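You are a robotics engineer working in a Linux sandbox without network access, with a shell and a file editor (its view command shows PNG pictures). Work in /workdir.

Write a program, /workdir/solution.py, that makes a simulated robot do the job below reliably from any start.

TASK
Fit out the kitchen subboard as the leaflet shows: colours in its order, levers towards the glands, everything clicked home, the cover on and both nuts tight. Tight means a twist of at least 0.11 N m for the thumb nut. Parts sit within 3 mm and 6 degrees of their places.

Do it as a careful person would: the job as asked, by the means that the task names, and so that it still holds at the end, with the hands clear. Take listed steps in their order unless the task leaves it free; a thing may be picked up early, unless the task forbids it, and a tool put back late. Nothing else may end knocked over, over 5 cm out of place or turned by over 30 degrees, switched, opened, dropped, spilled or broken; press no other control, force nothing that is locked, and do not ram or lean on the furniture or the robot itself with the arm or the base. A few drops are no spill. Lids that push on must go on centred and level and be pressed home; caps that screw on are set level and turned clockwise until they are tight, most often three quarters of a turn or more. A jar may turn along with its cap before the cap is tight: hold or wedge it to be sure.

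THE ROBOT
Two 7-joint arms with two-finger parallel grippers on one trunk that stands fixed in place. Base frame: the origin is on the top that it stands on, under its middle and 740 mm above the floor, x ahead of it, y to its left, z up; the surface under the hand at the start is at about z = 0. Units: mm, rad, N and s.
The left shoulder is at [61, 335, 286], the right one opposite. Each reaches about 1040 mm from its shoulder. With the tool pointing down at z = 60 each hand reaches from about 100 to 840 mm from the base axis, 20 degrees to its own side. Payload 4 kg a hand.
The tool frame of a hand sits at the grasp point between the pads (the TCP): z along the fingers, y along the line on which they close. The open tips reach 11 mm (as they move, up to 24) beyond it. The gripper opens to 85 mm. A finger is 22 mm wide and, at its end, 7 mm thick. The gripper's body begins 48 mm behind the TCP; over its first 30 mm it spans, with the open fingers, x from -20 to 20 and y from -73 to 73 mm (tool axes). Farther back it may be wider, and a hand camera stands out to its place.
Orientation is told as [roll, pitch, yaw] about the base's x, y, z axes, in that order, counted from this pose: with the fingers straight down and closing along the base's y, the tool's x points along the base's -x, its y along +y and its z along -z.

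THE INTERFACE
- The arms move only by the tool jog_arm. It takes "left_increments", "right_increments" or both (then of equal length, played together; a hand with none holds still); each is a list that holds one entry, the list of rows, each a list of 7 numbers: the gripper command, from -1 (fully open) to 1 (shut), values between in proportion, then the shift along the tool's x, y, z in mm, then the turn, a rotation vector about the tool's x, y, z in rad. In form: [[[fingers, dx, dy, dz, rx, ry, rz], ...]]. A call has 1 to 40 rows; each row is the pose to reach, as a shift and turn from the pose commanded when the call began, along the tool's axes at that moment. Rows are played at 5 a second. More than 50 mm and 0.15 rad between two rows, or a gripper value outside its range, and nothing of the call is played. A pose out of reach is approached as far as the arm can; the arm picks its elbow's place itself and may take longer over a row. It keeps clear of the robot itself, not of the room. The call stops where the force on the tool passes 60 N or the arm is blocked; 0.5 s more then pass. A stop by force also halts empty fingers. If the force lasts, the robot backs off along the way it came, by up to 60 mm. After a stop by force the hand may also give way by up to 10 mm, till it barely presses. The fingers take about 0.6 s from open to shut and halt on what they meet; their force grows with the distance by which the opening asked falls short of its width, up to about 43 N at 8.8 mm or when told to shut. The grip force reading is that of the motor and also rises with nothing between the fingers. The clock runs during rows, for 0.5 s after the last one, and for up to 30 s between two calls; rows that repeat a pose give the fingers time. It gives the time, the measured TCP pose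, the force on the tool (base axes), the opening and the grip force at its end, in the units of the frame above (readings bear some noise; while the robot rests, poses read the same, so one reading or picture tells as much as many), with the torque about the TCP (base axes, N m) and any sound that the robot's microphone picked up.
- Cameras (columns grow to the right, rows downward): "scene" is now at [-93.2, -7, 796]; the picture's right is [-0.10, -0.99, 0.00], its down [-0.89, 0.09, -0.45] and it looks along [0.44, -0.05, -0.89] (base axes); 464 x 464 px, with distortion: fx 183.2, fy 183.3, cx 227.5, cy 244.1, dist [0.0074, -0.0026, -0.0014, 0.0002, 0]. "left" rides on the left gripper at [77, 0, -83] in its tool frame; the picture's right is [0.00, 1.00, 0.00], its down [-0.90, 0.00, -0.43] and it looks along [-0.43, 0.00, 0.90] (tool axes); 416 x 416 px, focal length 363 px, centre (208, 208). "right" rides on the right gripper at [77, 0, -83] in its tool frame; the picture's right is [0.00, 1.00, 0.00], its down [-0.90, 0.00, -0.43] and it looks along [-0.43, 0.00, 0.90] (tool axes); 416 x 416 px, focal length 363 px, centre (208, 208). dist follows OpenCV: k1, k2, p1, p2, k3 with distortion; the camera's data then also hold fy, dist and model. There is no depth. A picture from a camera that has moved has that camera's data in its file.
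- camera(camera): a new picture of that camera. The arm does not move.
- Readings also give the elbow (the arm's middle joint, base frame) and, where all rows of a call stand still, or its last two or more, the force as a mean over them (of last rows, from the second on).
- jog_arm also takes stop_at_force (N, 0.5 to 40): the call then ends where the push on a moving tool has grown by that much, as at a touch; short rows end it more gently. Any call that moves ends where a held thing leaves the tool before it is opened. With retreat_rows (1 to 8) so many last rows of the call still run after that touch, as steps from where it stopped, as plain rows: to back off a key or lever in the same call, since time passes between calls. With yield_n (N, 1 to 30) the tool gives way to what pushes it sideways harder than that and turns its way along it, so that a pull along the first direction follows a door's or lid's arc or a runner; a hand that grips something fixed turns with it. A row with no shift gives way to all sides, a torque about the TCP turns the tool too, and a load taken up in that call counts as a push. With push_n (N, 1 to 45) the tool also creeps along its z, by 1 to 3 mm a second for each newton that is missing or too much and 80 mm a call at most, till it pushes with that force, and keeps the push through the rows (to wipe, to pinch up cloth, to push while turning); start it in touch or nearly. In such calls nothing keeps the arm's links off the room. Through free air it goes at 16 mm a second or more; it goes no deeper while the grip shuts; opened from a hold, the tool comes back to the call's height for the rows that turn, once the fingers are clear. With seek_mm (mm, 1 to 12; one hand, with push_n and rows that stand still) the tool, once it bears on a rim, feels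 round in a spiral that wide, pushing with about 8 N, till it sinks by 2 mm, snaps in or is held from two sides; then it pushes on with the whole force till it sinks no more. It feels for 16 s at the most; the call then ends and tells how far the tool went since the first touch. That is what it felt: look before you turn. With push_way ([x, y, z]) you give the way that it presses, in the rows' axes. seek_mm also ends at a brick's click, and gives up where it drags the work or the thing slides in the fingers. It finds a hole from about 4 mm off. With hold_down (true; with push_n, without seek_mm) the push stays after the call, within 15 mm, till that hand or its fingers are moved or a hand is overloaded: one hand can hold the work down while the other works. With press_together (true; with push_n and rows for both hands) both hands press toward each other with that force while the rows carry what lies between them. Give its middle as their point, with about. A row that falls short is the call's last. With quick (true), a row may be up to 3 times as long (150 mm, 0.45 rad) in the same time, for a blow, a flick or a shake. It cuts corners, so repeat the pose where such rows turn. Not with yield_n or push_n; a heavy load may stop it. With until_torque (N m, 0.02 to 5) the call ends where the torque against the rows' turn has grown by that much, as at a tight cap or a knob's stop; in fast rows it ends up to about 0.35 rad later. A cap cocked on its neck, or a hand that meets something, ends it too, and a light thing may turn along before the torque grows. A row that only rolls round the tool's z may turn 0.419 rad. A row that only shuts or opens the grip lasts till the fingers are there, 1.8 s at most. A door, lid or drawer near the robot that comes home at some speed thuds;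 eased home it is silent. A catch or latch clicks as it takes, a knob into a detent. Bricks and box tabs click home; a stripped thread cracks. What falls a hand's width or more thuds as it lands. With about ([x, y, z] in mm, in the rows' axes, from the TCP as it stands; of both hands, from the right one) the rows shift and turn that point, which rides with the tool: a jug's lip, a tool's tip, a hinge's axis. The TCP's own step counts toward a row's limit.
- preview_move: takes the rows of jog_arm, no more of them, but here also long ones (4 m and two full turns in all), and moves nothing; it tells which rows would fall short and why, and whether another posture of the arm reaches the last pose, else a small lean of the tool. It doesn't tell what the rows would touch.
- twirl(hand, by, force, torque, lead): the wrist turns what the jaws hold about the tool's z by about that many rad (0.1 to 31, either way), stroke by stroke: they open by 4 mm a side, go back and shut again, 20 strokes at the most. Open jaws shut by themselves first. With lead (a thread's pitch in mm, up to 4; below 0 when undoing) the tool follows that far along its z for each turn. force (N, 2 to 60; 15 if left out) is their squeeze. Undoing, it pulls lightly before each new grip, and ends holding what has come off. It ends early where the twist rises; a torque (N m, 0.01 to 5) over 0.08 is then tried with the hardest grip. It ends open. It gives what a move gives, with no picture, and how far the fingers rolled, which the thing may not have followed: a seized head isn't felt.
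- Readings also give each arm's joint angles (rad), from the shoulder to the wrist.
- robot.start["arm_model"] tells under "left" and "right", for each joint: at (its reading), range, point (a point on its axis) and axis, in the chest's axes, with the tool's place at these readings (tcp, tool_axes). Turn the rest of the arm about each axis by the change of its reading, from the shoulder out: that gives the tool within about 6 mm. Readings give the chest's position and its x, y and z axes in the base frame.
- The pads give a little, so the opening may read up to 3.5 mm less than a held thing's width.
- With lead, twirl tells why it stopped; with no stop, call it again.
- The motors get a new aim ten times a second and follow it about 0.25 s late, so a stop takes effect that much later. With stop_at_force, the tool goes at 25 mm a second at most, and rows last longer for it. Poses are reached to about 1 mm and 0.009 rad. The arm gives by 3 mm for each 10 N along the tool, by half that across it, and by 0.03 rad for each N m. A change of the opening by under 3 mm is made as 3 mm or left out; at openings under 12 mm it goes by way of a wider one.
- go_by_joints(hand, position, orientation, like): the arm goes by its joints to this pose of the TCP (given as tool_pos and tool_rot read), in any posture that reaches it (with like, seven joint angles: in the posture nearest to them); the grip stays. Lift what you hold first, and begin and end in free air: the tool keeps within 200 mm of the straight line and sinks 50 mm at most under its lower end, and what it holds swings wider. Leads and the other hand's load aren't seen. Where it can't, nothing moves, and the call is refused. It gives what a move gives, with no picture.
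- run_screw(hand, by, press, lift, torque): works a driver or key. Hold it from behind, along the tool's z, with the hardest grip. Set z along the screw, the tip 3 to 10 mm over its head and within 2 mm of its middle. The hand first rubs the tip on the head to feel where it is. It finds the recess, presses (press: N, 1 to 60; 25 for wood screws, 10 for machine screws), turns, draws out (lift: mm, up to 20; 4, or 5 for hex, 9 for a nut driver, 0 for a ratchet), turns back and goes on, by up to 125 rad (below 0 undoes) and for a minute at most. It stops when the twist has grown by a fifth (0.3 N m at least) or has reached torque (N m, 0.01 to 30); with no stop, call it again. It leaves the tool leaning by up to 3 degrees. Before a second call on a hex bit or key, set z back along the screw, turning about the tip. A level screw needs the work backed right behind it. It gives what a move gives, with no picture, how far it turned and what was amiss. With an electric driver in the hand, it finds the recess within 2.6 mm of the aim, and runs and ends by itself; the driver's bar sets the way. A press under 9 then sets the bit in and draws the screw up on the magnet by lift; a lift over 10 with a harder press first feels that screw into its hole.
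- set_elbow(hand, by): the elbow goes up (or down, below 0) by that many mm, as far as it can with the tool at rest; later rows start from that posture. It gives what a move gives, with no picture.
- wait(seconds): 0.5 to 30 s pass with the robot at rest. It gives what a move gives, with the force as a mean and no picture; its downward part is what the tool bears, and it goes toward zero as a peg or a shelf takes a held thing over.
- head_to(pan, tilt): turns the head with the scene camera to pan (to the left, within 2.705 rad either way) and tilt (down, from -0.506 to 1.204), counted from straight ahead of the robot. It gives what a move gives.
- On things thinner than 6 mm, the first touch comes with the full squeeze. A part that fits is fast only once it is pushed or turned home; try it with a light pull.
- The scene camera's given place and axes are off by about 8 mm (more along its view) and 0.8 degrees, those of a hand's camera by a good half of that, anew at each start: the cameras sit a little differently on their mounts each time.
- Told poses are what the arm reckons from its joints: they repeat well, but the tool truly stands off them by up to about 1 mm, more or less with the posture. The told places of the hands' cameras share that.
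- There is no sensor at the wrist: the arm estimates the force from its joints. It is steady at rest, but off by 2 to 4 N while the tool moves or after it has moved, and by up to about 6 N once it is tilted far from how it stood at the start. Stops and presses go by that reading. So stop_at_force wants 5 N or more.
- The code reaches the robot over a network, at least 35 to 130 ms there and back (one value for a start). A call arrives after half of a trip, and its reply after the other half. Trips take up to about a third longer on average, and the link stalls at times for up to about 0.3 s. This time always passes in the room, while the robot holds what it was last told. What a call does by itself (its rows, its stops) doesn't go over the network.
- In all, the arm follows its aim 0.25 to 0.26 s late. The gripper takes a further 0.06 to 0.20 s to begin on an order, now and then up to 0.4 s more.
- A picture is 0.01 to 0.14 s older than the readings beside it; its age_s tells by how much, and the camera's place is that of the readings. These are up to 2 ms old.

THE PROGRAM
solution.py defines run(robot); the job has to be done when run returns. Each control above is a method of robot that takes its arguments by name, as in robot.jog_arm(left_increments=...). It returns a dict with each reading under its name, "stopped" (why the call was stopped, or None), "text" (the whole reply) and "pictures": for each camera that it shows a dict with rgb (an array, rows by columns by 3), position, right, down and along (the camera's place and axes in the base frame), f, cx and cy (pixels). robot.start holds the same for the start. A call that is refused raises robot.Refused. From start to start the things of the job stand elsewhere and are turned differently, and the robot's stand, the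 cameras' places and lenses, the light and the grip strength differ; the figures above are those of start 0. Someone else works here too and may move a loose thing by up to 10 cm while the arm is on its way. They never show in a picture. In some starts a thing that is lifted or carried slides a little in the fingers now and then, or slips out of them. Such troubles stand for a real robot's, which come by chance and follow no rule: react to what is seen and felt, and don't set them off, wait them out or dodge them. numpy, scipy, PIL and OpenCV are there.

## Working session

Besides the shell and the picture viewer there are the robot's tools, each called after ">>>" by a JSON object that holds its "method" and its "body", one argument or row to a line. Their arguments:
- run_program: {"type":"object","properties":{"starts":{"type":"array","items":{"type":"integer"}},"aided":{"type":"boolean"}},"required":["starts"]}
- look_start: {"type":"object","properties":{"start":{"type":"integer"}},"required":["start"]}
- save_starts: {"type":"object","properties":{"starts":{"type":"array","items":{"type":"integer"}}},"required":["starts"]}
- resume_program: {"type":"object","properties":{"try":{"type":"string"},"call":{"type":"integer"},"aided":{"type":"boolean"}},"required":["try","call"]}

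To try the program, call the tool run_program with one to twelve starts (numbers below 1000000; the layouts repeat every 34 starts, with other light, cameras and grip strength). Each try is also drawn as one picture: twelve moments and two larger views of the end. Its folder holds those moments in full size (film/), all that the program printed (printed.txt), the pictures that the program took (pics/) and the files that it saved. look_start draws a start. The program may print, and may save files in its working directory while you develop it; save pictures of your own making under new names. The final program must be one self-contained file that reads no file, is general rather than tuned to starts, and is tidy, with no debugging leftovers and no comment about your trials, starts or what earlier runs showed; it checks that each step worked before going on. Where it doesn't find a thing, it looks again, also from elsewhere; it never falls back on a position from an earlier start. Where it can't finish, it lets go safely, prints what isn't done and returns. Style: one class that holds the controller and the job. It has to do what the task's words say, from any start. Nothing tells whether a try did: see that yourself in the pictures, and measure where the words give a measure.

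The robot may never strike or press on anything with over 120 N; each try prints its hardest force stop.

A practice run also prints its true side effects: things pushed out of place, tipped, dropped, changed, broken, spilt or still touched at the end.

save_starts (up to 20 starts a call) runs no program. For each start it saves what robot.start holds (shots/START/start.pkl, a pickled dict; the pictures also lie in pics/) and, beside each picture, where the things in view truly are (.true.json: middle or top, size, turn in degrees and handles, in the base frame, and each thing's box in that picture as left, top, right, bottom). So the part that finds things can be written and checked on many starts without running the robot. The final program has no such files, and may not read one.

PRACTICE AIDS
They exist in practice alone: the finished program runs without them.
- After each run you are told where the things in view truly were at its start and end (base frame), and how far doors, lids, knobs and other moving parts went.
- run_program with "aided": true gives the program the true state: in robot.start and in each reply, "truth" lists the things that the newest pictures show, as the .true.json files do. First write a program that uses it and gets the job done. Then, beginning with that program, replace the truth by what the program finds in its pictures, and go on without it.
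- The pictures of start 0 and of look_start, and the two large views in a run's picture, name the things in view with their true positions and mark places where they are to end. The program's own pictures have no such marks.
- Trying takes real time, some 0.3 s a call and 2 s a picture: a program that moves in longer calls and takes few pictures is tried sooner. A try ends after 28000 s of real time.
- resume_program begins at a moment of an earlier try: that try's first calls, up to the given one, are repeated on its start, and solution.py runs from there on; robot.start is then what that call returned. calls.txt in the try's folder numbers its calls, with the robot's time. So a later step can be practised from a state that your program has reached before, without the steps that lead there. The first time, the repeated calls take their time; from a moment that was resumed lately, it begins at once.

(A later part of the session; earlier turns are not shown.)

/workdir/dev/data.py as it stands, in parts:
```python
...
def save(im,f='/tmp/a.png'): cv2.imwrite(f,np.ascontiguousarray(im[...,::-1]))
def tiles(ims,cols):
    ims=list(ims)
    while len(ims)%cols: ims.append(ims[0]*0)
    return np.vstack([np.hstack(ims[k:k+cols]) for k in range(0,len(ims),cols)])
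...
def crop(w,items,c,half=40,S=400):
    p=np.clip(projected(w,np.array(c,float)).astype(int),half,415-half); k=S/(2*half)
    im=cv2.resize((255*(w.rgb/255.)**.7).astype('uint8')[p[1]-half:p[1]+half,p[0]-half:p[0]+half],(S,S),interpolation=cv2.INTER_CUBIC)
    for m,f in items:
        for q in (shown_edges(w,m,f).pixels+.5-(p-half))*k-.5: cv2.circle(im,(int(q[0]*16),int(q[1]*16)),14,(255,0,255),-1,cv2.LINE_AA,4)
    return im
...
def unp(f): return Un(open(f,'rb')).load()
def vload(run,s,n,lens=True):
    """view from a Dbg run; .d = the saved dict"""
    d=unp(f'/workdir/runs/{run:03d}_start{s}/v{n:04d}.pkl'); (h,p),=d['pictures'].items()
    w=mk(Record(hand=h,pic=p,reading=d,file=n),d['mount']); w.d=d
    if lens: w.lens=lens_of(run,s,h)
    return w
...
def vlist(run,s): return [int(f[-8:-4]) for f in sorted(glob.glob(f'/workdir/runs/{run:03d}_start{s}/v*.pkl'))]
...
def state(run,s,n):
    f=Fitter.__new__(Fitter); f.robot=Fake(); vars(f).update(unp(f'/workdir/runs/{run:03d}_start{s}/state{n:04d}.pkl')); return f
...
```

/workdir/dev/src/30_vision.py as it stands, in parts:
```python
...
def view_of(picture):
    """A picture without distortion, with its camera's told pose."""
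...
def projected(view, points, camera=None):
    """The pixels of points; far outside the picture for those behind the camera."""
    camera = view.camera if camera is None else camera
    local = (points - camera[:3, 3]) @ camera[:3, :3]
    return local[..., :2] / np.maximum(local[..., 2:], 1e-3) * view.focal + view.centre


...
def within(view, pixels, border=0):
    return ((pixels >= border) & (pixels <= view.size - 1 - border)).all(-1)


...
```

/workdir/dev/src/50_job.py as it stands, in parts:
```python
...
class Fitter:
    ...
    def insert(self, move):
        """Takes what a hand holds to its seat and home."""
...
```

```bash
cd /workdir; for s in 136 137 143 147 141 152; do echo == $s; awk '/^DROP/{d=1} /^TROUBLE/{ if(d && $0~/slipped out/){d=0; n++} else print NR": "$0 } /^SURVEY/{print} /^VERIFY/{print NR": "$0} /stopped=.*force on/{print NR": "$0} END{print n" drops"}' runs/026_start$s/log.txt | cut -c1-170 | head -30; done; for s in 136 137 143 147 141 152 139; do echo -n "$s: "; grep -E "^FOUND" runs/026_start$s/log.txt | awk '{printf "%s ", $2}'; echo; done
```

```text
== 136
SURVEY 192.3 pictures 24 cpu 101 enc [326.6, -100.1, 0.2] missing []
104:    71 t241 l jog 2r [-14.0, 0.0, 8.2] {'stop_at_force': 7} -> [155.8, -505.9, 19.3] F [1.0, -0.0, 0.0] w 55.9 stopped=stopped in row 2 (left hand): the force on the 
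115: TROUBLE the blue bar wasn't where it had been
175:    119 t403 r jog 3r [7.4, -0.1, 30.3] {'stop_at_force': 7} -> [467.2, -34.5, 28.5] F [0.0, -0.0, -1.0] w 20.8 stopped=stopped in row 2 (right hand): the force on th
211:    145 t463 l jog 2r [-12.6, -0.1, 9.4] {'stop_at_force': 7} -> [475.9, 215.2, 20.8] F [-0.0, -1.0, 1.0] w 55.9 stopped=stopped in row 2 (left hand): the force on th
241:    162 t497 l jog 2r [0.6, -0.4, 8.7] {'stop_at_force': 7} -> [388.7, -59.0, 51.1] F [-0.0, 0.0, 2.0] w 13.9 stopped=stopped in row 2 (left hand): the force on the t
260: TROUBLE the green bar wasn't where it had been
279:    184 t548 l jog 2r [-0.2, 0.1, 16.2] {'stop_at_force': 7} -> [468.2, -0.7, 28.3] F [-0.0, 0.0, 0.0] w 20.8 stopped=stopped in row 2 (left hand): the force on the t
289: TROUBLE the green bar couldn't be taken as planned
309:    202 t590 l jog 2r [-13.7, 0.2, 8.1] {'stop_at_force': 7} -> [517.6, 256.1, 19.8] F [-1.0, -1.0, 1.0] w 55.9 stopped=stopped in row 2 (left hand): the force on the
339:    219 t623 l jog 2r [-0.4, 0.0, 8.9] {'stop_at_force': 7} -> [389.2, -141.2, 51.0] F [-1.0, 1.0, 1.0] w 13.9 stopped=stopped in row 2 (left hand): the force on the 
433:    284 t802 l jog 3r [15.5, -0.1, 26.7] {'stop_at_force': 7} -> [482.0, 239.5, 31.4] F [-0.0, -0.0, 1.0] w 19.6 stopped=stopped in row 2 (left hand): the force on th
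467:    305 t845 l jog 2r [1.8, -0.5, 25.2] {'stop_at_force': 7} -> [237.9, -79.1, 38.3] F [-1.0, 1.0, 2.0] w 10.8 stopped=stopped in row 2 (left hand): the force on the 
501:    325 t877 l jog 2r [-2.9, 0.0, 24.8] {'stop_at_force': 7} -> [238.4, -116.8, 42.7] F [-0.0, 1.0, 3.0] w 10.8 stopped=stopped in row 2 (left hand): the force on the
535:    349 t926 l jog 2r [-11.2, -0.0, 11.1] {'stop_at_force': 7} -> [466.9, -63.1, 26.4] F [0.0, -1.0, 2.0] w 11.2 stopped=stopped in row 2 (left hand): the force on th
623:    410 t1095 l jog 3r [-0.4, -0.0, 30.8] {'stop_at_force': 7} -> [467.9, 318.6, 68.4] F [0.0, 1.0, -1.0] w 35.5 stopped=stopped in row 2 (left hand): the force on th
657:    429 t1128 l jog 2r [0.0, -0.3, 9.5] {'stop_at_force': 7} -> [327.3, -9.0, 76.9] F [-0.0, 0.0, -1.0] w 35.5 stopped=stopped in row 2 (left hand): the force on the 
695:    454 t1186 l jog 2r [-14.0, -0.0, 7.8] {'stop_at_force': 7} -> [467.7, 284.3, 64.3] F [-1.0, 1.0, -1.0] w 45.1 stopped=stopped in row 2 (left hand): the force on t
751:    497 t1330 l jog 3r [24.8, 0.0, 19.7] {'stop_at_force': 7} -> [357.0, 383.1, 74.1] F [0.0, 1.0, -1.0] w 45.1 stopped=stopped in row 2 (left hand): the force on the
787:    517 t1365 l jog 2r [0.2, 0.1, 10.2] {'stop_at_force': 7} -> [326.7, -44.8, 81.1] F [-0.0, 0.0, -0.0] w 44.9 stopped=stopped in row 2 (left hand): the force on the
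858:    562 t1448 r jog 2r [0.4, -0.0, 10.8] {'stop_at_force': 7} -> [327.3, -78.1, 81.5] F [1.0, 0.0, 0.0] w 44.9 stopped=stopped in row 2 (right hand): the force on the
890:    584 t1497 l jog 2r [13.8, -0.0, 7.8] {'stop_at_force': 7} -> [358.2, 297.8, 72.5] F [-1.0, -1.0, 0.0] w 44.9 stopped=stopped in row 2 (left hand): the force on th
920:    601 t1530 l jog 2r [0.0, -0.4, 10.4] {'stop_at_force': 7} -> [326.8, -95.6, 81.0] F [-0.0, 1.0, 1.0] w 44.9 stopped=stopped in row 2 (left hand): the force on the
945:    615 t1550 l jog 2r [-0.4, 0.1, 9.9] {'stop_at_force': 7} -> [327.1, -93.5, 79.7] F [0.0, 1.0, 1.0] w 44.9 stopped=stopped in row 2 (left hand): the force on the t
980:    635 t1584 l jog 2r [-0.4, -0.4, 10.4] {'stop_at_force': 7} -> [327.2, -113.4, 81.1] F [-0.0, 0.0, 1.0] w 44.9 stopped=stopped in row 2 (left hand): the force on t
1041:    676 t1679 r jog 2r [0.7, -0.0, 16.0] {'stop_at_force': 7} -> [426.5, 240.8, 42.9] F [-0.0, 0.0, -2.0] w 17.6 stopped=stopped in row 2 (right hand): the force on 
1070:    692 t1726 r jog 2r [-0.1, 0.2, 9.9] {'stop_at_force': 7} -> [327.2, -133.1, 81.3] F [0.0, 1.0, -0.0] w 44.9 stopped=stopped in row 2 (right hand): the force on t
1104:    715 t1780 l jog 2r [0.1, -0.2, 16.0] {'stop_at_force': 7} -> [431.9, 252.7, 28.4] F [-1.0, 1.0, 2.0] w 49.2 stopped=stopped in row 2 (left hand): the force on th
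1127:    730 t1821 l jog 2r [12.8, -0.2, 9.8] {'stop_at_force': 7} -> [347.3, 382.1, 73.2] F [-0.0, 2.0, -1.0] w 45.1 stopped=stopped in row 1 (left hand): the force on t
1160:    749 t1856 l jog 2r [0.1, -0.1, 10.2] {'stop_at_force': 7} -> [326.4, -148.0, 80.2] F [-1.0, 2.0, 0.0] w 44.9 stopped=stopped in row 2 (left hand): the force on t
== 137
SURVEY 174.7 pictures 20 cpu 90 enc [327.7, -99.9, -1.2] missing []
91: TROUBLE the fingers missed the blue bar
116:    76 t252 l jog 2r [-14.1, 0.1, 7.6] {'stop_at_force': 7} -> [507.1, 383.0, 19.1] F [-0.0, 0.0, 1.0] w 56.0 stopped=stopped in row 1 (left hand): the force on the t
141:    92 t287 l jog 2r [0.3, -0.3, 9.3] {'stop_at_force': 7} -> [389.5, -58.6, 50.9] F [-1.0, -0.0, 1.0] w 14.1 stopped=stopped in row 2 (left hand): the force on the t
170:    112 t333 l jog 2r [0.9, 0.1, 16.0] {'stop_at_force': 7} -> [589.5, 120.1, 26.6] F [-1.0, -1.0, 1.0] w 20.7 stopped=stopped in row 2 (left hand): the force on the 
192:    128 t376 l jog 2r [-13.9, 0.3, 8.2] {'stop_at_force': 7} -> [477.1, 294.7, 19.8] F [1.0, 2.0, 4.0] w 56.0 stopped=stopped in row 2 (left hand): the force on the t
219:    145 t410 l jog 2r [-0.3, 0.2, 8.5] {'stop_at_force': 7} -> [389.1, -141.9, 51.6] F [0.0, 0.0, 1.0] w 14.1 stopped=stopped in row 2 (left hand): the force on the t
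257:    167 t462 l jog 2r [0.4, 0.2, 24.7] {'stop_at_force': 7} -> [238.7, -37.3, 40.7] F [-1.0, -1.0, 2.0] w 10.8 stopped=stopped in row 2 (left hand): the force on the 
319:    213 t612 l jog 3r [-0.7, 0.0, 30.9] {'stop_at_force': 7} -> [587.1, 119.2, 23.8] F [-0.0, 0.0, 2.0] w 31.5 stopped=stopped in row 2 (left hand): the force on the 
354:    234 t662 r jog 2r [1.7, -0.2, 24.3] {'stop_at_force': 7} -> [238.8, -77.8, 41.7] F [1.0, 0.0, -2.0] w 10.8 stopped=stopped in row 2 (right hand): the force on the
388:    254 t711 r jog 2r [1.8, 0.0, 24.7] {'stop_at_force': 7} -> [238.7, -119.2, 54.3] F [1.0, 0.0, -3.0] w 10.8 stopped=stopped in row 1 (right hand): the force on the
419:    274 t763 r jog 2r [11.2, -0.2, 11.2] {'stop_at_force': 7} -> [486.5, 281.1, 24.5] F [-0.0, -0.0, -1.0] w 27.9 stopped=stopped in row 2 (right hand): the force on 
432: TROUBLE the gland wasn't where it had been
451:    294 t820 l jog 2r [-13.8, 0.0, 8.0] {'stop_at_force': 7} -> [507.2, 381.6, 22.1] F [1.0, -1.0, 1.0] w 27.9 stopped=stopped in row 1 (left hand): the force on the 
474:    309 t854 l jog 2r [-0.2, -0.1, 15.9] {'stop_at_force': 7} -> [588.7, 121.0, 26.1] F [-1.0, -0.0, 2.0] w 27.9 stopped=stopped in row 2 (left hand): the force on th
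498:    325 t901 l jog 2r [11.3, 0.1, 11.4] {'stop_at_force': 7} -> [405.5, 291.2, 24.6] F [-1.0, 1.0, 3.0] w 27.9 stopped=stopped in row 2 (left hand): the force on the 
529:    342 t933 l jog 2r [1.4, -0.1, 25.0] {'stop_at_force': 7} -> [237.9, -164.8, 41.9] F [-0.0, 1.0, 2.0] w 10.8 stopped=stopped in row 2 (left hand): the force on the
560:    363 t978 l jog 2r [-0.9, -0.0, 15.7] {'stop_at_force': 7} -> [481.6, 302.5, 27.3] F [-0.0, 1.0, -1.0] w 45.2 stopped=stopped in row 2 (left hand): the force on th
585:    380 t1022 l jog 2r [-11.5, 0.3, 11.3] {'stop_at_force': 7} -> [573.6, 151.9, 75.5] F [-0.0, -1.0, 3.0] w 44.8 stopped=stopped in row 2 (left hand): the force on t
616:    398 t1060 l jog 2r [-0.2, -0.2, 10.2] {'stop_at_force': 7} -> [327.0, -10.8, 75.7] F [-0.0, 1.0, -0.0] w 35.5 stopped=stopped in row 2 (left hand): the force on t
652:    422 t1116 l jog 2r [-14.0, -0.2, 8.2] {'stop_at_force': 7} -> [588.2, 254.1, 73.0] F [-1.0, 1.0, 4.0] w 45.2 stopped=stopped in row 2 (left hand): the force on th
707:    464 t1269 l jog 3r [2.5, -0.0, 30.8] {'stop_at_force': 7} -> [428.0, 360.8, 61.6] F [-0.0, 0.0, -1.0] w 35.5 stopped=stopped in row 1 (left hand): the force on th
741:    483 t1309 l jog 2r [-0.5, -0.2, 10.7] {'stop_at_force': 7} -> [327.3, -46.5, 80.9] F [-0.0, 1.0, 1.0] w 45.2 stopped=stopped in row 2 (left hand): the force on th
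805:    530 t1451 l jog 3r [0.6, 0.1, 30.5] {'stop_at_force': 7} -> [441.3, 297.2, 26.5] F [-1.0, 0.0, 3.0] w 45.2 stopped=stopped in row 2 (left hand): the force on the 
843:    553 t1496 r jog 2r [-0.1, -0.3, 10.0] {'stop_at_force': 7} -> [327.8, -77.8, 80.8] F [0.0, -0.0, -1.0] w 45.2 stopped=stopped in row 2 (right hand): the force on 
877:    575 t1543 r jog 2r [12.8, 0.2, 9.6] {'stop_at_force': 7} -> [570.0, 241.1, 72.7] F [1.0, -1.0, -2.0] w 44.8 stopped=stopped in row 2 (right hand): the force on th
943:    623 t1671 l jog 2r [2.0, -0.1, 15.9] {'stop_at_force': 7} -> [451.5, 334.1, 26.1] F [-1.0, -1.0, 1.0] w 44.8 stopped=stopped in row 2 (left hand): the force on th
967:    639 t1710 l jog 2r [-11.3, -0.3, 11.4] {'stop_at_force': 7} -> [555.6, 386.8, 75.0] F [0.0, -0.0, 1.0] w 45.2 stopped=stopped in row 2 (left hand): the force on t
999:    657 t1749 l jog 2r [0.1, -0.1, 9.7] {'stop_at_force': 7} -> [326.7, -94.6, 80.9] F [-1.0, 0.0, 2.0] w 44.8 stopped=stopped in row 2 (left hand): the force on the 
1039:    680 t1796 l jog 2r [-0.1, -0.3, 10.3] {'stop_at_force': 7} -> [327.1, -113.6, 80.7] F [-1.0, -0.0, 2.0] w 44.8 stopped=stopped in row 2 (left hand): the force on
== 143
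SURVEY 185.6 pictures 24 cpu 87 enc [326.8, 99.9, 0.2] missing []
112:    79 t228 l jog 2r [-11.4, 0.1, 11.5] {'stop_at_force': 7} -> [435.6, -146.6, 22.9] F [-1.0, 0.0, -1.0] w 55.9 stopped=stopped in row 2 (left hand): the force on th
137:    95 t266 l jog 2r [0.5, -0.6, 8.9] {'stop_at_force': 7} -> [389.5, 142.1, 50.3] F [-2.0, -0.0, 2.0] w 13.9 stopped=stopped in row 2 (left hand): the force on the t
167:    116 t311 l jog 2r [-14.0, 0.2, 8.0] {'stop_at_force': 7} -> [569.7, -281.1, 19.6] F [-5.0, -2.0, 0.0] w 55.9 stopped=stopped in row 2 (left hand): the force on th
196:    136 t358 r jog 2r [0.4, -0.3, 8.9] {'stop_at_force': 7} -> [388.4, 58.1, 51.0] F [0.0, 1.0, -0.0] w 13.9 stopped=stopped in row 2 (right hand): the force on the t
271:    180 t434 r jog 2r [-0.3, -0.2, 25.3] {'stop_at_force': 7} -> [238.6, 119.9, 40.6] F [0.0, -0.0, -2.0] w 10.8 stopped=stopped in row 2 (right hand): the force on t
367:    246 t603 r jog 3r [1.4, -0.1, 31.5] {'stop_at_force': 7} -> [429.8, -160.3, 25.8] F [0.0, 1.0, -1.0] w 28.1 stopped=stopped in row 2 (right hand): the force on th
401:    270 t659 l jog 2r [11.2, 0.0, 11.4] {'stop_at_force': 7} -> [467.2, 221.2, 24.6] F [-3.0, 1.0, 1.0] w 28.1 stopped=stopped in row 1 (left hand): the force on the 
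459:    306 t732 l jog 2r [-2.0, 0.0, 15.8] {'stop_at_force': 7} -> [480.6, -250.0, 40.7] F [-2.0, 0.0, -4.0] w 49.2 stopped=stopped in row 2 (left hand): the force on th
536:    357 t841 l jog 2r [0.0, 0.1, 15.8] {'stop_at_force': 7} -> [547.0, 385.2, 27.2] F [-4.0, -2.0, -2.0] w 44.9 stopped=stopped in row 2 (left hand): the force on the
570:    377 t887 l jog 2r [5.0, 0.1, 8.6] {'stop_at_force': 7} -> [326.8, 142.8, 85.4] F [-4.0, -2.0, 2.0] w 45.1 stopped=stopped in row 2 (left hand): the force on the t
609:    399 t930 l jog 2r [0.2, -0.2, 9.7] {'stop_at_force': 7} -> [326.9, 122.0, 80.9] F [-3.0, 0.0, -1.0] w 44.9 stopped=stopped in row 2 (left hand): the force on the 
643:    421 t987 l jog 2r [8.0, 0.1, 14.1] {'stop_at_force': 7} -> [537.1, -314.9, 66.4] F [-4.0, -2.0, -2.0] w 17.5 stopped=stopped in row 2 (left hand): the force on th
679:    443 t1037 r jog 2r [-0.0, -0.0, 10.1] {'stop_at_force': 7} -> [327.0, 104.1, 81.3] F [1.0, -1.0, -1.0] w 44.9 stopped=stopped in row 2 (right hand): the force on 
717:    465 t1075 r jog 2r [-1.0, -0.5, 9.9] {'stop_at_force': 7} -> [327.1, 81.1, 80.8] F [2.0, 0.0, -0.0] w 44.9 stopped=stopped in row 2 (right hand): the force on the
765:    494 t1128 l jog 2r [0.1, -0.0, 9.9] {'stop_at_force': 7} -> [327.6, 68.0, 81.1] F [-2.0, -2.0, 1.0] w 44.9 stopped=stopped in row 2 (left hand): the force on the 
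803:    516 t1169 l jog 2r [3.8, 0.1, 9.4] {'stop_at_force': 7} -> [326.8, 53.5, 85.5] F [-2.0, 1.0, -1.0] w 44.9 stopped=stopped in row 2 (left hand): the force on the t
862:    554 t1251 r jog 2r [2.0, -0.0, 15.9] {'stop_at_force': 7} -> [535.6, -339.4, 33.6] F [0.0, -1.0, -1.0] w 44.9 stopped=stopped in row 2 (right hand): the force on 
889:    573 t1297 r jog 2r [-11.3, 0.2, 11.5] {'stop_at_force': 7} -> [428.0, 344.8, 75.3] F [0.0, 2.0, -1.0] w 44.9 stopped=stopped in row 2 (right hand): the force on t
921:    592 t1336 l jog 2r [-0.4, 0.0, 9.6] {'stop_at_force': 7} -> [327.2, 32.9, 81.3] F [-2.0, 2.0, 1.0] w 44.9 stopped=stopped in row 2 (left hand): the force on the t
958:    614 t1371 l jog 2r [-0.1, 0.4, 10.2] {'stop_at_force': 7} -> [327.0, 13.8, 81.0] F [-3.0, -0.0, 1.0] w 44.9 stopped=stopped in row 2 (left hand): the force on the
1003:    642 t1425 r jog 2r [-2.3, 0.2, 10.0] {'stop_at_force': 7} -> [327.2, -11.2, 80.6] F [1.0, 0.0, -0.0] w 44.9 stopped=stopped in row 2 (right hand): the force on t
1063:    681 t1517 l jog 2r [-2.1, -0.0, 15.9] {'stop_at_force': 7} -> [431.8, 351.2, 24.4] F [-3.0, -1.0, -0.0] w 52.1 stopped=stopped in row 2 (left hand): the force on
1089:    698 t1562 l jog 2r [-11.2, 0.0, 11.3] {'stop_at_force': 7} -> [436.7, -144.0, 33.2] F [-2.0, 2.0, 0.0] w 52.1 stopped=stopped in row 2 (left hand): the force on 
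1121:    716 t1610 l jog 2r [0.1, -0.2, 10.0] {'stop_at_force': 7} -> [326.8, -21.2, 50.7] F [-2.0, 1.0, 1.0] w 52.1 stopped=stopped in row 2 (left hand): the force on th
1189:    768 t1768 r jog 3r [-2.6, 0.1, 31.3] {'stop_at_force': 7} -> [439.6, -401.1, 59.0] F [1.0, 1.0, -1.0] w 12.0 stopped=stopped in row 2 (right hand): the force on 
1225:    788 t1802 r jog 2r [0.1, 0.0, 20.9] {'stop_at_force': 7} -> [379.6, 99.5, 89.8] F [1.0, 2.0, -2.0] w 12.0 stopped=stopped in row 2 (right hand): the force on the
1256:    808 t1837 r jog 2r [1.4, 0.2, 14.2] {'stop_at_force': 7} -> [263.8, 215.3, 96.7] F [3.0, -0.0, -4.0] w 24.7 stopped=stopped in row 2 (right hand): the force on t
1296:    834 t2069 r jog 2r [0.8, -0.1, 14.5] {'stop_at_force': 7} -> [391.6, -15.9, 96.6] F [1.0, 1.0, 0.0] w 24.7 stopped=stopped in row 2 (right hand): the force on th
4 drops
== 147
SURVEY 217.5 pictures 24 cpu 96 enc [326.3, 50.3, -0.5] missing []
99: TROUBLE the blue bar slipped out
125: TROUBLE the blue bar slipped out
151:    105 t327 l jog 2r [-0.9, 0.4, 8.3] {'stop_at_force': 7} -> [388.7, 92.8, 49.9] F [1.0, 0.0, 0.0] w 14.1 stopped=stopped in row 2 (left hand): the force on the too
178:    124 t375 l jog 2r [-0.0, 0.0, 16.1] {'stop_at_force': 7} -> [468.0, -170.3, 27.3] F [0.0, -1.0, -0.0] w 20.8 stopped=stopped in row 2 (left hand): the force on th
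200:    140 t414 l jog 2r [11.5, -0.3, 11.0] {'stop_at_force': 7} -> [252.3, -170.5, 23.4] F [1.0, 0.0, -0.0] w 56.0 stopped=stopped in row 2 (left hand): the force on th
225:    156 t443 l jog 2r [-0.2, 0.2, 8.2] {'stop_at_force': 7} -> [389.2, 8.8, 51.1] F [0.0, -3.0, 1.0] w 14.1 stopped=stopped in row 2 (left hand): the force on the too
260:    176 t481 l jog 2r [3.4, 0.1, 24.8] {'stop_at_force': 7} -> [238.2, 110.8, 42.4] F [2.0, -0.0, -1.0] w 10.9 stopped=stopped in row 2 (left hand): the force on the 
335:    222 t584 r jog 2r [1.1, -0.0, 25.3] {'stop_at_force': 7} -> [237.8, 30.5, 41.4] F [-1.0, 1.0, 3.0] w 10.9 stopped=stopped in row 2 (right hand): the force on the 
376:    248 t639 l jog 2r [9.5, -0.2, 22.7] {'stop_at_force': 7} -> [238.7, -22.7, 42.5] F [2.0, 0.0, 2.0] w 10.9 stopped=stopped in row 2 (left hand): the force on the t
409:    271 t688 l jog 2r [-10.5, -0.1, 12.1] {'stop_at_force': 7} -> [236.0, -194.1, 82.9] F [2.0, -0.0, -3.0] w 44.8 stopped=stopped in row 1 (left hand): the force on 
441:    289 t731 l jog 2r [-0.2, -0.2, 10.0] {'stop_at_force': 7} -> [325.9, 140.7, 76.0] F [1.0, -1.0, -1.0] w 35.5 stopped=stopped in row 2 (left hand): the force on th
467: TROUBLE the black module couldn't be taken as planned
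489:    320 t809 l jog 2r [4.9, 0.1, 15.2] {'stop_at_force': 7} -> [184.5, -201.0, 40.4] F [0.0, -1.0, -3.0] w 48.8 stopped=stopped in row 2 (left hand): the force on the
507: TROUBLE the black module slipped out
534:    349 t885 l jog 2r [-11.4, -0.2, 11.3] {'stop_at_force': 7} -> [475.8, -155.7, 75.1] F [0.0, -0.0, -2.0] w 44.8 stopped=stopped in row 2 (left hand): the force on 
595:    397 t1040 r jog 3r [-24.8, 0.0, 19.9] {'stop_at_force': 7} -> [548.3, 356.0, 32.1] F [-2.0, 0.0, -1.0] w 48.8 stopped=stopped in row 2 (right hand): the force on 
636:    422 t1106 l jog 2r [4.7, 0.4, 8.5] {'stop_at_force': 7} -> [326.9, 109.2, 84.8] F [2.0, 0.0, -3.0] w 45.1 stopped=stopped in row 2 (left hand): the force on the t
698:    467 t1250 l jog 3r [0.9, -0.1, 30.7] {'stop_at_force': 7} -> [198.4, -188.1, 22.6] F [-2.0, 0.0, -1.0] w 49.3 stopped=stopped in row 2 (left hand): the force on t
737:    491 t1300 r jog 2r [0.2, -0.4, 9.6] {'stop_at_force': 7} -> [325.7, 72.1, 80.2] F [-2.0, 1.0, 0.0] w 45.1 stopped=stopped in row 2 (right hand): the force on the 
780:    518 t1355 l jog 2r [5.0, -0.1, 8.7] {'stop_at_force': 7} -> [327.0, 43.5, 84.8] F [1.0, -0.0, 2.0] w 44.8 stopped=stopped in row 2 (left hand): the force on the t
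814:    537 t1389 l jog 2r [0.1, 0.1, 10.3] {'stop_at_force': 7} -> [327.2, 36.4, 81.3] F [-1.0, -0.0, -1.0] w 44.8 stopped=stopped in row 2 (left hand): the force on the
851:    558 t1422 l jog 2r [-0.1, 0.0, 10.1] {'stop_at_force': 7} -> [326.7, 19.4, 80.6] F [2.0, -1.0, 0.0] w 44.8 stopped=stopped in row 2 (left hand): the force on the 
915: TROUBLE the blue breaker slipped out
949: TROUBLE the blue breaker slipped out
982:    659 t1796 r jog 3r [18.9, -0.1, 24.3] {'stop_at_force': 7} -> [243.2, -210.4, 72.9] F [1.0, 3.0, 2.0] w 44.8 stopped=stopped in row 2 (right hand): the force on t
1026:    687 t1867 l jog 2r [-0.1, -0.1, 9.6] {'stop_at_force': 7} -> [326.9, 0.1, 81.3] F [1.0, -1.0, 0.0] w 44.8 stopped=stopped in row 2 (left hand): the force on the 
1073:    716 t1921 r jog 2r [0.1, 0.0, 10.2] {'stop_at_force': 7} -> [326.7, -17.2, 80.6] F [0.0, 2.0, 2.0] w 44.8 stopped=stopped in row 2 (right hand): the force on the
1104: TROUBLE the yellow breaker slipped out
1139:    756 t1995 l jog 2r [0.2, 0.1, 10.1] {'stop_at_force': 7} -> [327.1, -35.1, 80.6] F [1.0, -2.0, 0.0] w 44.8 stopped=stopped in row 2 (left hand): the force on the
== 141
SURVEY 238.6 pictures 26 cpu 104 enc [327.5, -100.1, 0.4] missing []
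113: TROUBLE the blue bar slipped out
139:    101 t319 r jog 2r [2.1, -0.2, 15.9] {'stop_at_force': 7} -> [313.7, -321.0, 28.5] F [-1.0, -0.0, 0.0] w 20.7 stopped=stopped in row 1 (right hand): the force on t
162:    118 t369 r jog 2r [-11.2, -0.1, 11.2] {'stop_at_force': 7} -> [490.6, 312.6, 22.7] F [2.0, 1.0, 0.0] w 56.0 stopped=stopped in row 2 (right hand): the force on th
190:    137 t419 l jog 2r [0.3, 0.2, 9.3] {'stop_at_force': 7} -> [389.5, -58.3, 51.1] F [0.0, 1.0, 0.0] w 14.0 stopped=stopped in row 2 (left hand): the force on the too
220:    158 t466 l jog 2r [2.1, -0.0, 15.9] {'stop_at_force': 7} -> [310.9, -318.6, 29.9] F [-0.0, 1.0, 1.0] w 20.7 stopped=stopped in row 2 (left hand): the force on the
244:    176 t512 r jog 2r [-13.8, -0.1, 7.8] {'stop_at_force': 7} -> [589.5, -335.1, 19.6] F [4.0, -1.0, 1.0] w 56.0 stopped=stopped in row 1 (right hand): the force on t
298:    218 t650 r jog 3r [-22.4, -0.1, 22.0] {'stop_at_force': 7} -> [425.1, 384.4, 25.7] F [2.0, -0.0, 0.0] w 14.0 stopped=stopped in row 2 (right hand): the force on t
349:    256 t754 l jog 2r [0.4, -0.4, 9.1] {'stop_at_force': 7} -> [388.8, -141.1, 50.9] F [2.0, -0.0, -0.0] w 14.0 stopped=stopped in row 2 (left hand): the force on the
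448:    323 t950 l jog 3r [21.9, -0.1, 22.0] {'stop_at_force': 7} -> [465.4, 303.4, 29.6] F [0.0, 0.0, 2.0] w 10.9 stopped=stopped in row 2 (left hand): the force on the 
584:    409 t1137 r jog 2r [-11.3, -0.0, 11.4] {'stop_at_force': 7} -> [487.2, 310.9, 25.6] F [3.0, 0.0, 1.0] w 28.0 stopped=stopped in row 2 (right hand): the force on t
647: TROUBLE the red module slipped out
710:    498 t1378 r jog 3r [-27.0, -0.2, 15.6] {'stop_at_force': 7} -> [484.4, 389.4, 73.8] F [6.0, 2.0, -1.0] w 44.8 stopped=stopped in row 2 (right hand): the force on 
748:    521 t1430 l jog 2r [0.3, 0.1, 9.9] {'stop_at_force': 7} -> [326.8, -10.3, 76.7] F [1.0, -0.0, -1.0] w 35.6 stopped=stopped in row 2 (left hand): the force on the 
789:    549 t1494 r jog 2r [-4.0, -0.0, 15.5] {'stop_at_force': 7} -> [602.6, -359.7, 46.2] F [1.0, 1.0, -1.0] w 49.3 stopped=stopped in row 1 (right hand): the force on 
825:    571 t1545 l jog 2r [5.0, 0.1, 8.5] {'stop_at_force': 7} -> [327.4, -61.1, 83.0] F [0.0, -0.0, -3.0] w 45.1 stopped=stopped in row 2 (left hand): the force on the 
890:    619 t1683 l jog 3r [8.5, -0.2, 29.7] {'stop_at_force': 7} -> [313.1, 358.4, 29.8] F [1.0, 1.0, 1.0] w 48.7 stopped=stopped in row 1 (left hand): the force on the 
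930:    643 t1728 r jog 2r [-0.2, -0.3, 10.1] {'stop_at_force': 7} -> [327.7, -78.4, 81.5] F [0.0, 0.0, 0.0] w 44.8 stopped=stopped in row 2 (right hand): the force on th
967:    669 t1786 l jog 2r [-12.6, 0.3, 9.9] {'stop_at_force': 7} -> [570.2, -319.4, 72.4] F [-1.0, -2.0, 1.0] w 45.1 stopped=stopped in row 2 (left hand): the force on t
1002:    690 t1827 r jog 2r [-0.1, 0.1, 10.1] {'stop_at_force': 7} -> [327.1, -96.2, 80.7] F [0.0, 2.0, -0.0] w 44.8 stopped=stopped in row 2 (right hand): the force on t
1041:    712 t1864 r jog 2r [0.1, -0.1, 10.1] {'stop_at_force': 7} -> [327.9, -113.8, 80.9] F [2.0, 1.0, -0.0] w 44.8 stopped=stopped in row 2 (right hand): the force on 
1078:    733 t1898 r jog 2r [0.1, 0.1, 10.1] {'stop_at_force': 7} -> [327.7, -132.1, 81.7] F [-0.0, 3.0, 1.0] w 44.8 stopped=stopped in row 2 (right hand): the force on t
1140: TROUBLE the blue breaker slipped out
1197: TROUBLE the blue breaker slipped out
1228:    849 t2300 r jog 2r [13.7, 0.0, 8.0] {'stop_at_force': 7} -> [589.2, -343.8, 67.7] F [5.0, 0.0, 0.0] w 44.8 stopped=stopped in row 2 (right hand): the force on th
1261:    868 t2336 r jog 2r [-0.0, 0.1, 9.9] {'stop_at_force': 7} -> [327.3, -149.8, 80.7] F [0.0, -2.0, -1.0] w 44.8 stopped=stopped in row 2 (right hand): the force on 
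1302:    891 t2374 r jog 2r [0.0, 0.1, 9.9] {'stop_at_force': 7} -> [327.7, -168.0, 81.2] F [2.0, -1.0, -0.0] w 44.8 stopped=stopped in row 2 (right hand): the force on t
1341:    913 t2410 r jog 2r [-0.0, -0.1, 10.0] {'stop_at_force': 7} -> [327.5, -186.7, 80.8] F [2.0, 1.0, 2.0] w 44.8 stopped=stopped in row 2 (right hand): the force on 
1380:    935 t2451 r jog 2r [-0.8, -0.3, 10.1] {'stop_at_force': 7} -> [328.1, -205.3, 86.7] F [1.0, -0.0, 0.0] w 44.8 stopped=stopped in row 2 (right hand): the force on
1413:    957 t2505 l jog 2r [2.4, 0.0, 15.7] {'stop_at_force': 7} -> [310.1, 160.1, 27.7] F [-0.0, -0.0, -0.0] w 28.8 stopped=stopped in row 1 (left hand): the force on t
== 152
SURVEY 232.2 pictures 29 cpu 109 enc [327.2, -100.1, 0.3] missing []
123:    86 t281 l jog 2r [7.9, -0.3, 13.6] {'stop_at_force': 7} -> [455.2, -314.0, 23.0] F [1.0, 3.0, -0.0] w 56.2 stopped=stopped in row 2 (left hand): the force on the 
182:    133 t441 l jog 3r [-0.5, -0.1, 31.3] {'stop_at_force': 7} -> [588.0, 240.0, 28.6] F [2.0, 1.0, -2.0] w 14.0 stopped=stopped in row 2 (left hand): the force on the
219:    163 t545 l jog 3r [0.4, 0.1, 30.4] {'stop_at_force': 7} -> [187.1, -39.6, 27.0] F [1.0, 2.0, -3.0] w 14.0 stopped=stopped in row 2 (left hand): the force on the t
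257:    187 t608 l jog 2r [-0.0, -0.1, 9.1] {'stop_at_force': 7} -> [389.9, -58.7, 50.9] F [1.0, -1.0, -1.0] w 14.0 stopped=stopped in row 2 (left hand): the force on the
292:    212 t664 l jog 2r [-11.4, -0.1, 11.3] {'stop_at_force': 7} -> [587.9, 297.5, 22.8] F [1.0, 2.0, -1.0] w 56.2 stopped=stopped in row 2 (left hand): the force on th
338: TROUBLE the fingers missed the gland
471:    321 t888 l jog 2r [1.8, 0.1, 15.9] {'stop_at_force': 7} -> [471.3, 359.2, 27.5] F [1.0, 0.0, -1.0] w 19.5 stopped=stopped in row 2 (left hand): the force on the t
496:    338 t928 l jog 2r [11.5, -0.1, 11.2] {'stop_at_force': 7} -> [587.6, 300.7, 24.2] F [2.0, 2.0, -2.0] w 28.1 stopped=stopped in row 2 (left hand): the force on the
555:    375 t1001 l jog 2r [2.1, -0.3, 15.8] {'stop_at_force': 7} -> [619.6, 372.3, 27.2] F [0.0, 0.0, -3.0] w 48.8 stopped=stopped in row 2 (left hand): the force on the
619:    426 t1164 l jog 3r [24.4, -0.1, 18.7] {'stop_at_force': 7} -> [521.3, -345.5, 72.0] F [1.0, 1.0, -2.0] w 45.2 stopped=stopped in row 2 (left hand): the force on t
658:    450 t1214 r jog 2r [-0.4, -0.0, 9.8] {'stop_at_force': 7} -> [326.7, -10.6, 76.9] F [1.0, 1.0, -3.0] w 35.5 stopped=stopped in row 2 (right hand): the force on th
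700:    479 t1277 l jog 2r [-9.8, -0.0, 12.6] {'stop_at_force': 7} -> [580.8, 306.2, 76.8] F [2.0, 1.0, -2.0] w 44.9 stopped=stopped in row 2 (left hand): the force on th
799:    546 t1460 l jog 3r [21.6, -0.2, 22.0] {'stop_at_force': 7} -> [501.3, 269.4, 60.4] F [1.0, 2.0, -4.0] w 17.6 stopped=stopped in row 2 (left hand): the force on th
836:    568 t1504 r jog 2r [-0.4, 0.3, 9.4] {'stop_at_force': 7} -> [327.2, -77.4, 81.4] F [-1.0, -0.0, 0.0] w 44.9 stopped=stopped in row 2 (right hand): the force on th
873:    594 t1560 l jog 2r [-11.5, -0.2, 11.2] {'stop_at_force': 7} -> [531.2, -353.3, 62.0] F [4.0, 2.0, -2.0] w 17.6 stopped=stopped in row 2 (left hand): the force on 
908:    615 t1607 r jog 2r [0.2, 0.2, 9.9] {'stop_at_force': 7} -> [327.1, -95.6, 81.2] F [-1.0, -1.0, 0.0] w 44.9 stopped=stopped in row 2 (right hand): the force on the
947:    637 t1643 r jog 2r [-0.2, 0.1, 9.9] {'stop_at_force': 7} -> [327.2, -113.8, 81.1] F [-1.0, -0.0, -0.0] w 44.9 stopped=stopped in row 2 (right hand): the force on 
1009:    683 t1778 r jog 3r [15.6, -0.2, 27.8] {'stop_at_force': 7} -> [535.9, -405.7, 29.3] F [-2.0, -2.0, 1.0] w 49.1 stopped=stopped in row 2 (right hand): the force o
1044:    703 t1817 r jog 2r [-0.2, -0.2, 10.4] {'stop_at_force': 7} -> [327.2, -131.1, 81.1] F [-2.0, -1.0, -1.0] w 44.9 stopped=stopped in row 2 (right hand): the force 
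1081:    729 t1876 l jog 2r [12.9, -0.0, 9.9] {'stop_at_force': 7} -> [498.2, 262.8, 72.8] F [4.0, 1.0, -2.0] w 44.9 stopped=stopped in row 2 (left hand): the force on th
1135:    770 t2016 l jog 3r [8.5, -0.0, 30.0] {'stop_at_force': 7} -> [377.7, 432.4, 25.6] F [1.0, 0.0, -2.0] w 48.8 stopped=stopped in row 2 (left hand): the force on th
1166:    791 t2065 r jog 2r [11.4, 0.1, 11.1] {'stop_at_force': 7} -> [290.8, 160.1, 75.7] F [-2.0, -1.0, -2.0] w 44.9 stopped=stopped in row 2 (right hand): the force on
1196:    808 t2095 r jog 2r [-0.2, -0.5, 10.4] {'stop_at_force': 7} -> [326.8, -149.5, 80.8] F [-2.0, -1.0, -0.0] w 44.9 stopped=stopped in row 2 (right hand): the force 
1259:    855 t2225 r jog 3r [4.7, 0.1, 30.9] {'stop_at_force': 7} -> [229.2, 162.9, 70.6] F [-1.0, -0.0, -2.0] w 17.6 stopped=stopped in row 2 (right hand): the force on 
1293:    874 t2265 r jog 2r [-0.4, -0.4, 9.8] {'stop_at_force': 7} -> [327.6, -167.3, 80.8] F [1.0, -2.0, 0.0] w 44.9 stopped=stopped in row 2 (right hand): the force on 
1330:    895 t2301 r jog 2r [-0.3, -0.0, 9.5] {'stop_at_force': 7} -> [327.4, -186.3, 81.2] F [-1.0, -1.0, -1.0] w 44.9 stopped=stopped in row 2 (right hand): the force o
1369:    917 t2338 r jog 2r [-0.1, -0.2, 10.1] {'stop_at_force': 7} -> [327.3, -204.6, 81.2] F [1.0, -1.0, -1.0] w 44.9 stopped=stopped in row 2 (right hand): the force o
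1396:    934 t2382 r jog 2r [0.0, -0.1, 15.9] {'stop_at_force': 7} -> [309.6, 201.4, 25.3] F [0.0, -1.0, -1.0] w 28.9 stopped=stopped in row 2 (right hand): the force on 
1423:    953 t2435 l jog 2r [-11.4, -0.1, 11.3] {'stop_at_force': 7} -> [517.0, 296.6, 32.7] F [2.0, 1.0, -2.0] w 51.9 stopped=stopped in row 1 (left hand): the force on 
136: 1 9 1 8 2 8 1 8 1 2 3 8 1 8 1 1 
137: 1 8 1 8 1 8 1 8 19 1 8 1 
143: 8 1 1 1 8 1 
147: 3 1 1 8 1 8 1 8 9 8 3 1 1 1 8 1 1 
141: 1 8 8 9 2 1 1 8 1 8 1 8 19 1 1 8 1 1 1 1 1 1 1 
152: 8 8 3 1 8 1 8 1 8 1 8 1 8 1 8 1 70 25 25 70 70 70 
139: 8 1 8 1 1 8 1 8 1 25 40 70 70 
```

```bash
cd /workdir; sed -n 1823,1836p runs/026_start152/log.txt | cut -c1-200; export OMP_NUM_THREADS=1; cat > /tmp/t.py <<'EOF'
import sys,re; sys.path.insert(0,'/workdir/dev')
from data import *
c=np.array([39,-38,12.]); ims=[]; st=state(26,152,1225)
for n in vlist(26,152):
    if not 1190<n<1310: continue
    d=unp(f'/workdir/runs/026_start152/v{n:04d}.pkl'); (h,p),=d['pictures'].items()
    w=view_of(p)
    if not within(w,projected(w,c),10) or (c-w.camera[:3,3])@w.camera[:3,2]<0: continue
    dd=math.dist(w.camera[:3,3],c)
    if dd>480: continue
    w=vload(26,152,n)
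    print(n,round(dd),[(t['centre'],t['tilt']) for t in d.get('truth') or [] if 'nut' in t['name']]); ims.append(crop(w,[],c,int(70*363/dd),240))
save(tiles(ims[:18],6))
EOF
python3 /tmp/t.py; grep -n -A12 "^TRUNK" dev/src/20_robot.py
```

```text
FOUND 25 views ['thumb nut@[36.6, -37.0, 12.5] yaw-102 up[1.0, -0.0, -0.0] s0.19 STRAY'] missing []
ATTEMPT call 1280 step 18 thumb nut t3369 cpu 1005
 PICK left thumb nut@[36.6, -37.0, 12.5] yaw-102 up[1.0, -0.0, -0.0] s0.19 w23 tilt 26>26 cost 47 open 39 ROUGH
   1281 t3394 r go_  {'dq': 0.02} -> [390.4, -103.0, 264.8] F [-2.0, -0.0, -1.0] w 85.0
   1282 t3398 r go_  {'dq': 0.05} -> [356.1, -502.8, 309.4] F [-1.0, 0.0, 0.0] w 85.0
   1283 t3401 r go_  {'dq': 0.12} -> [36.8, -613.2, 340.5] F [-1.0, -1.0, -1.0] w 85.0
   1284 t3404 l go_  {'dq': 0.02} -> [353.4, 200.9, 263.0] F [1.0, -0.0, -2.0] w 85.0
   1285 t3408 l go_  {'dq': 0.03} -> [69.1, -63.2, 134.8] F [1.0, 1.0, -3.0] w 85.0
   1286 t3409 l jog 2r [0.0, 0.0, 0.0]  -> [70.3, -63.3, 134.6] F [1.0, 1.0, -3.0] w 39.4
   1287 t3414 l jog 6r [21.7, -11.4, 97.2] {'stop_at_force': 10} -> [53.1, -51.0, 36.3] F [0.0, 0.0, -2.0] w 39.4
   1288 t3415 l jog 2r [0.0, 0.0, 0.0]  -> [54.3, -54.2, 42.3] F [3.0, 0.0, 2.0] w 0.0 stopped=stopped in row 1 (left hand): the force on the tool passed its limit at 60 N (the readings are from after
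   1289 t3417 l jog 2r [0.0, 0.0, 0.0]  -> [54.2, -54.2, 42.5] F [1.0, 1.0, -3.0] w 38.6
TROUBLE the fingers missed the thumb nut
   1290 t3418 l jog 5r [-21.7, 10.1, -91.1]  -> [68.7, -62.5, 133.0] F [2.0, 1.0, -3.0] w 38.6
1194 350 []
1196 412 []
1198 372 []
1215 460 []
1227 442 []
1229 445 []
1233 330 []
1235 302 []
1237 286 []
1240 317 []
1242 350 []
1244 428 []
1267 355 []
1280 366 []
1293 397 []
1295 450 []
1299 323 []
1301 335 []
1303 348 []
1305 287 []
1307 317 []
9:TRUNK = joined([body_of([block((-105, 70), 28, (84, 103), OTHER)]), beam(*MAST, 17),
10-                beam((0, 0, 0), (0, 0, 85), 45), beam((-72, 0, 85), (-72, 0, 127), 18)]
11-               + [beam((60, 330 * side, 0), (60, 330 * side, 220), 49) for side in SIDES]
12-               + [beam(shoulder - 70 * Z, shoulder + 50 * Z, 58) for shoulder in SHOULDERS.values()])
13-
14-
15-def tip_reach(opening):
16-    """How far the fingertips stand out beyond the TCP."""
17-    return 57.15 * math.sqrt(1 - (opening / 114.3 - 0.0924) ** 2) - 32.4
18-
19-
20-@lru_cache(None)
21-def hand_model(opening):
```

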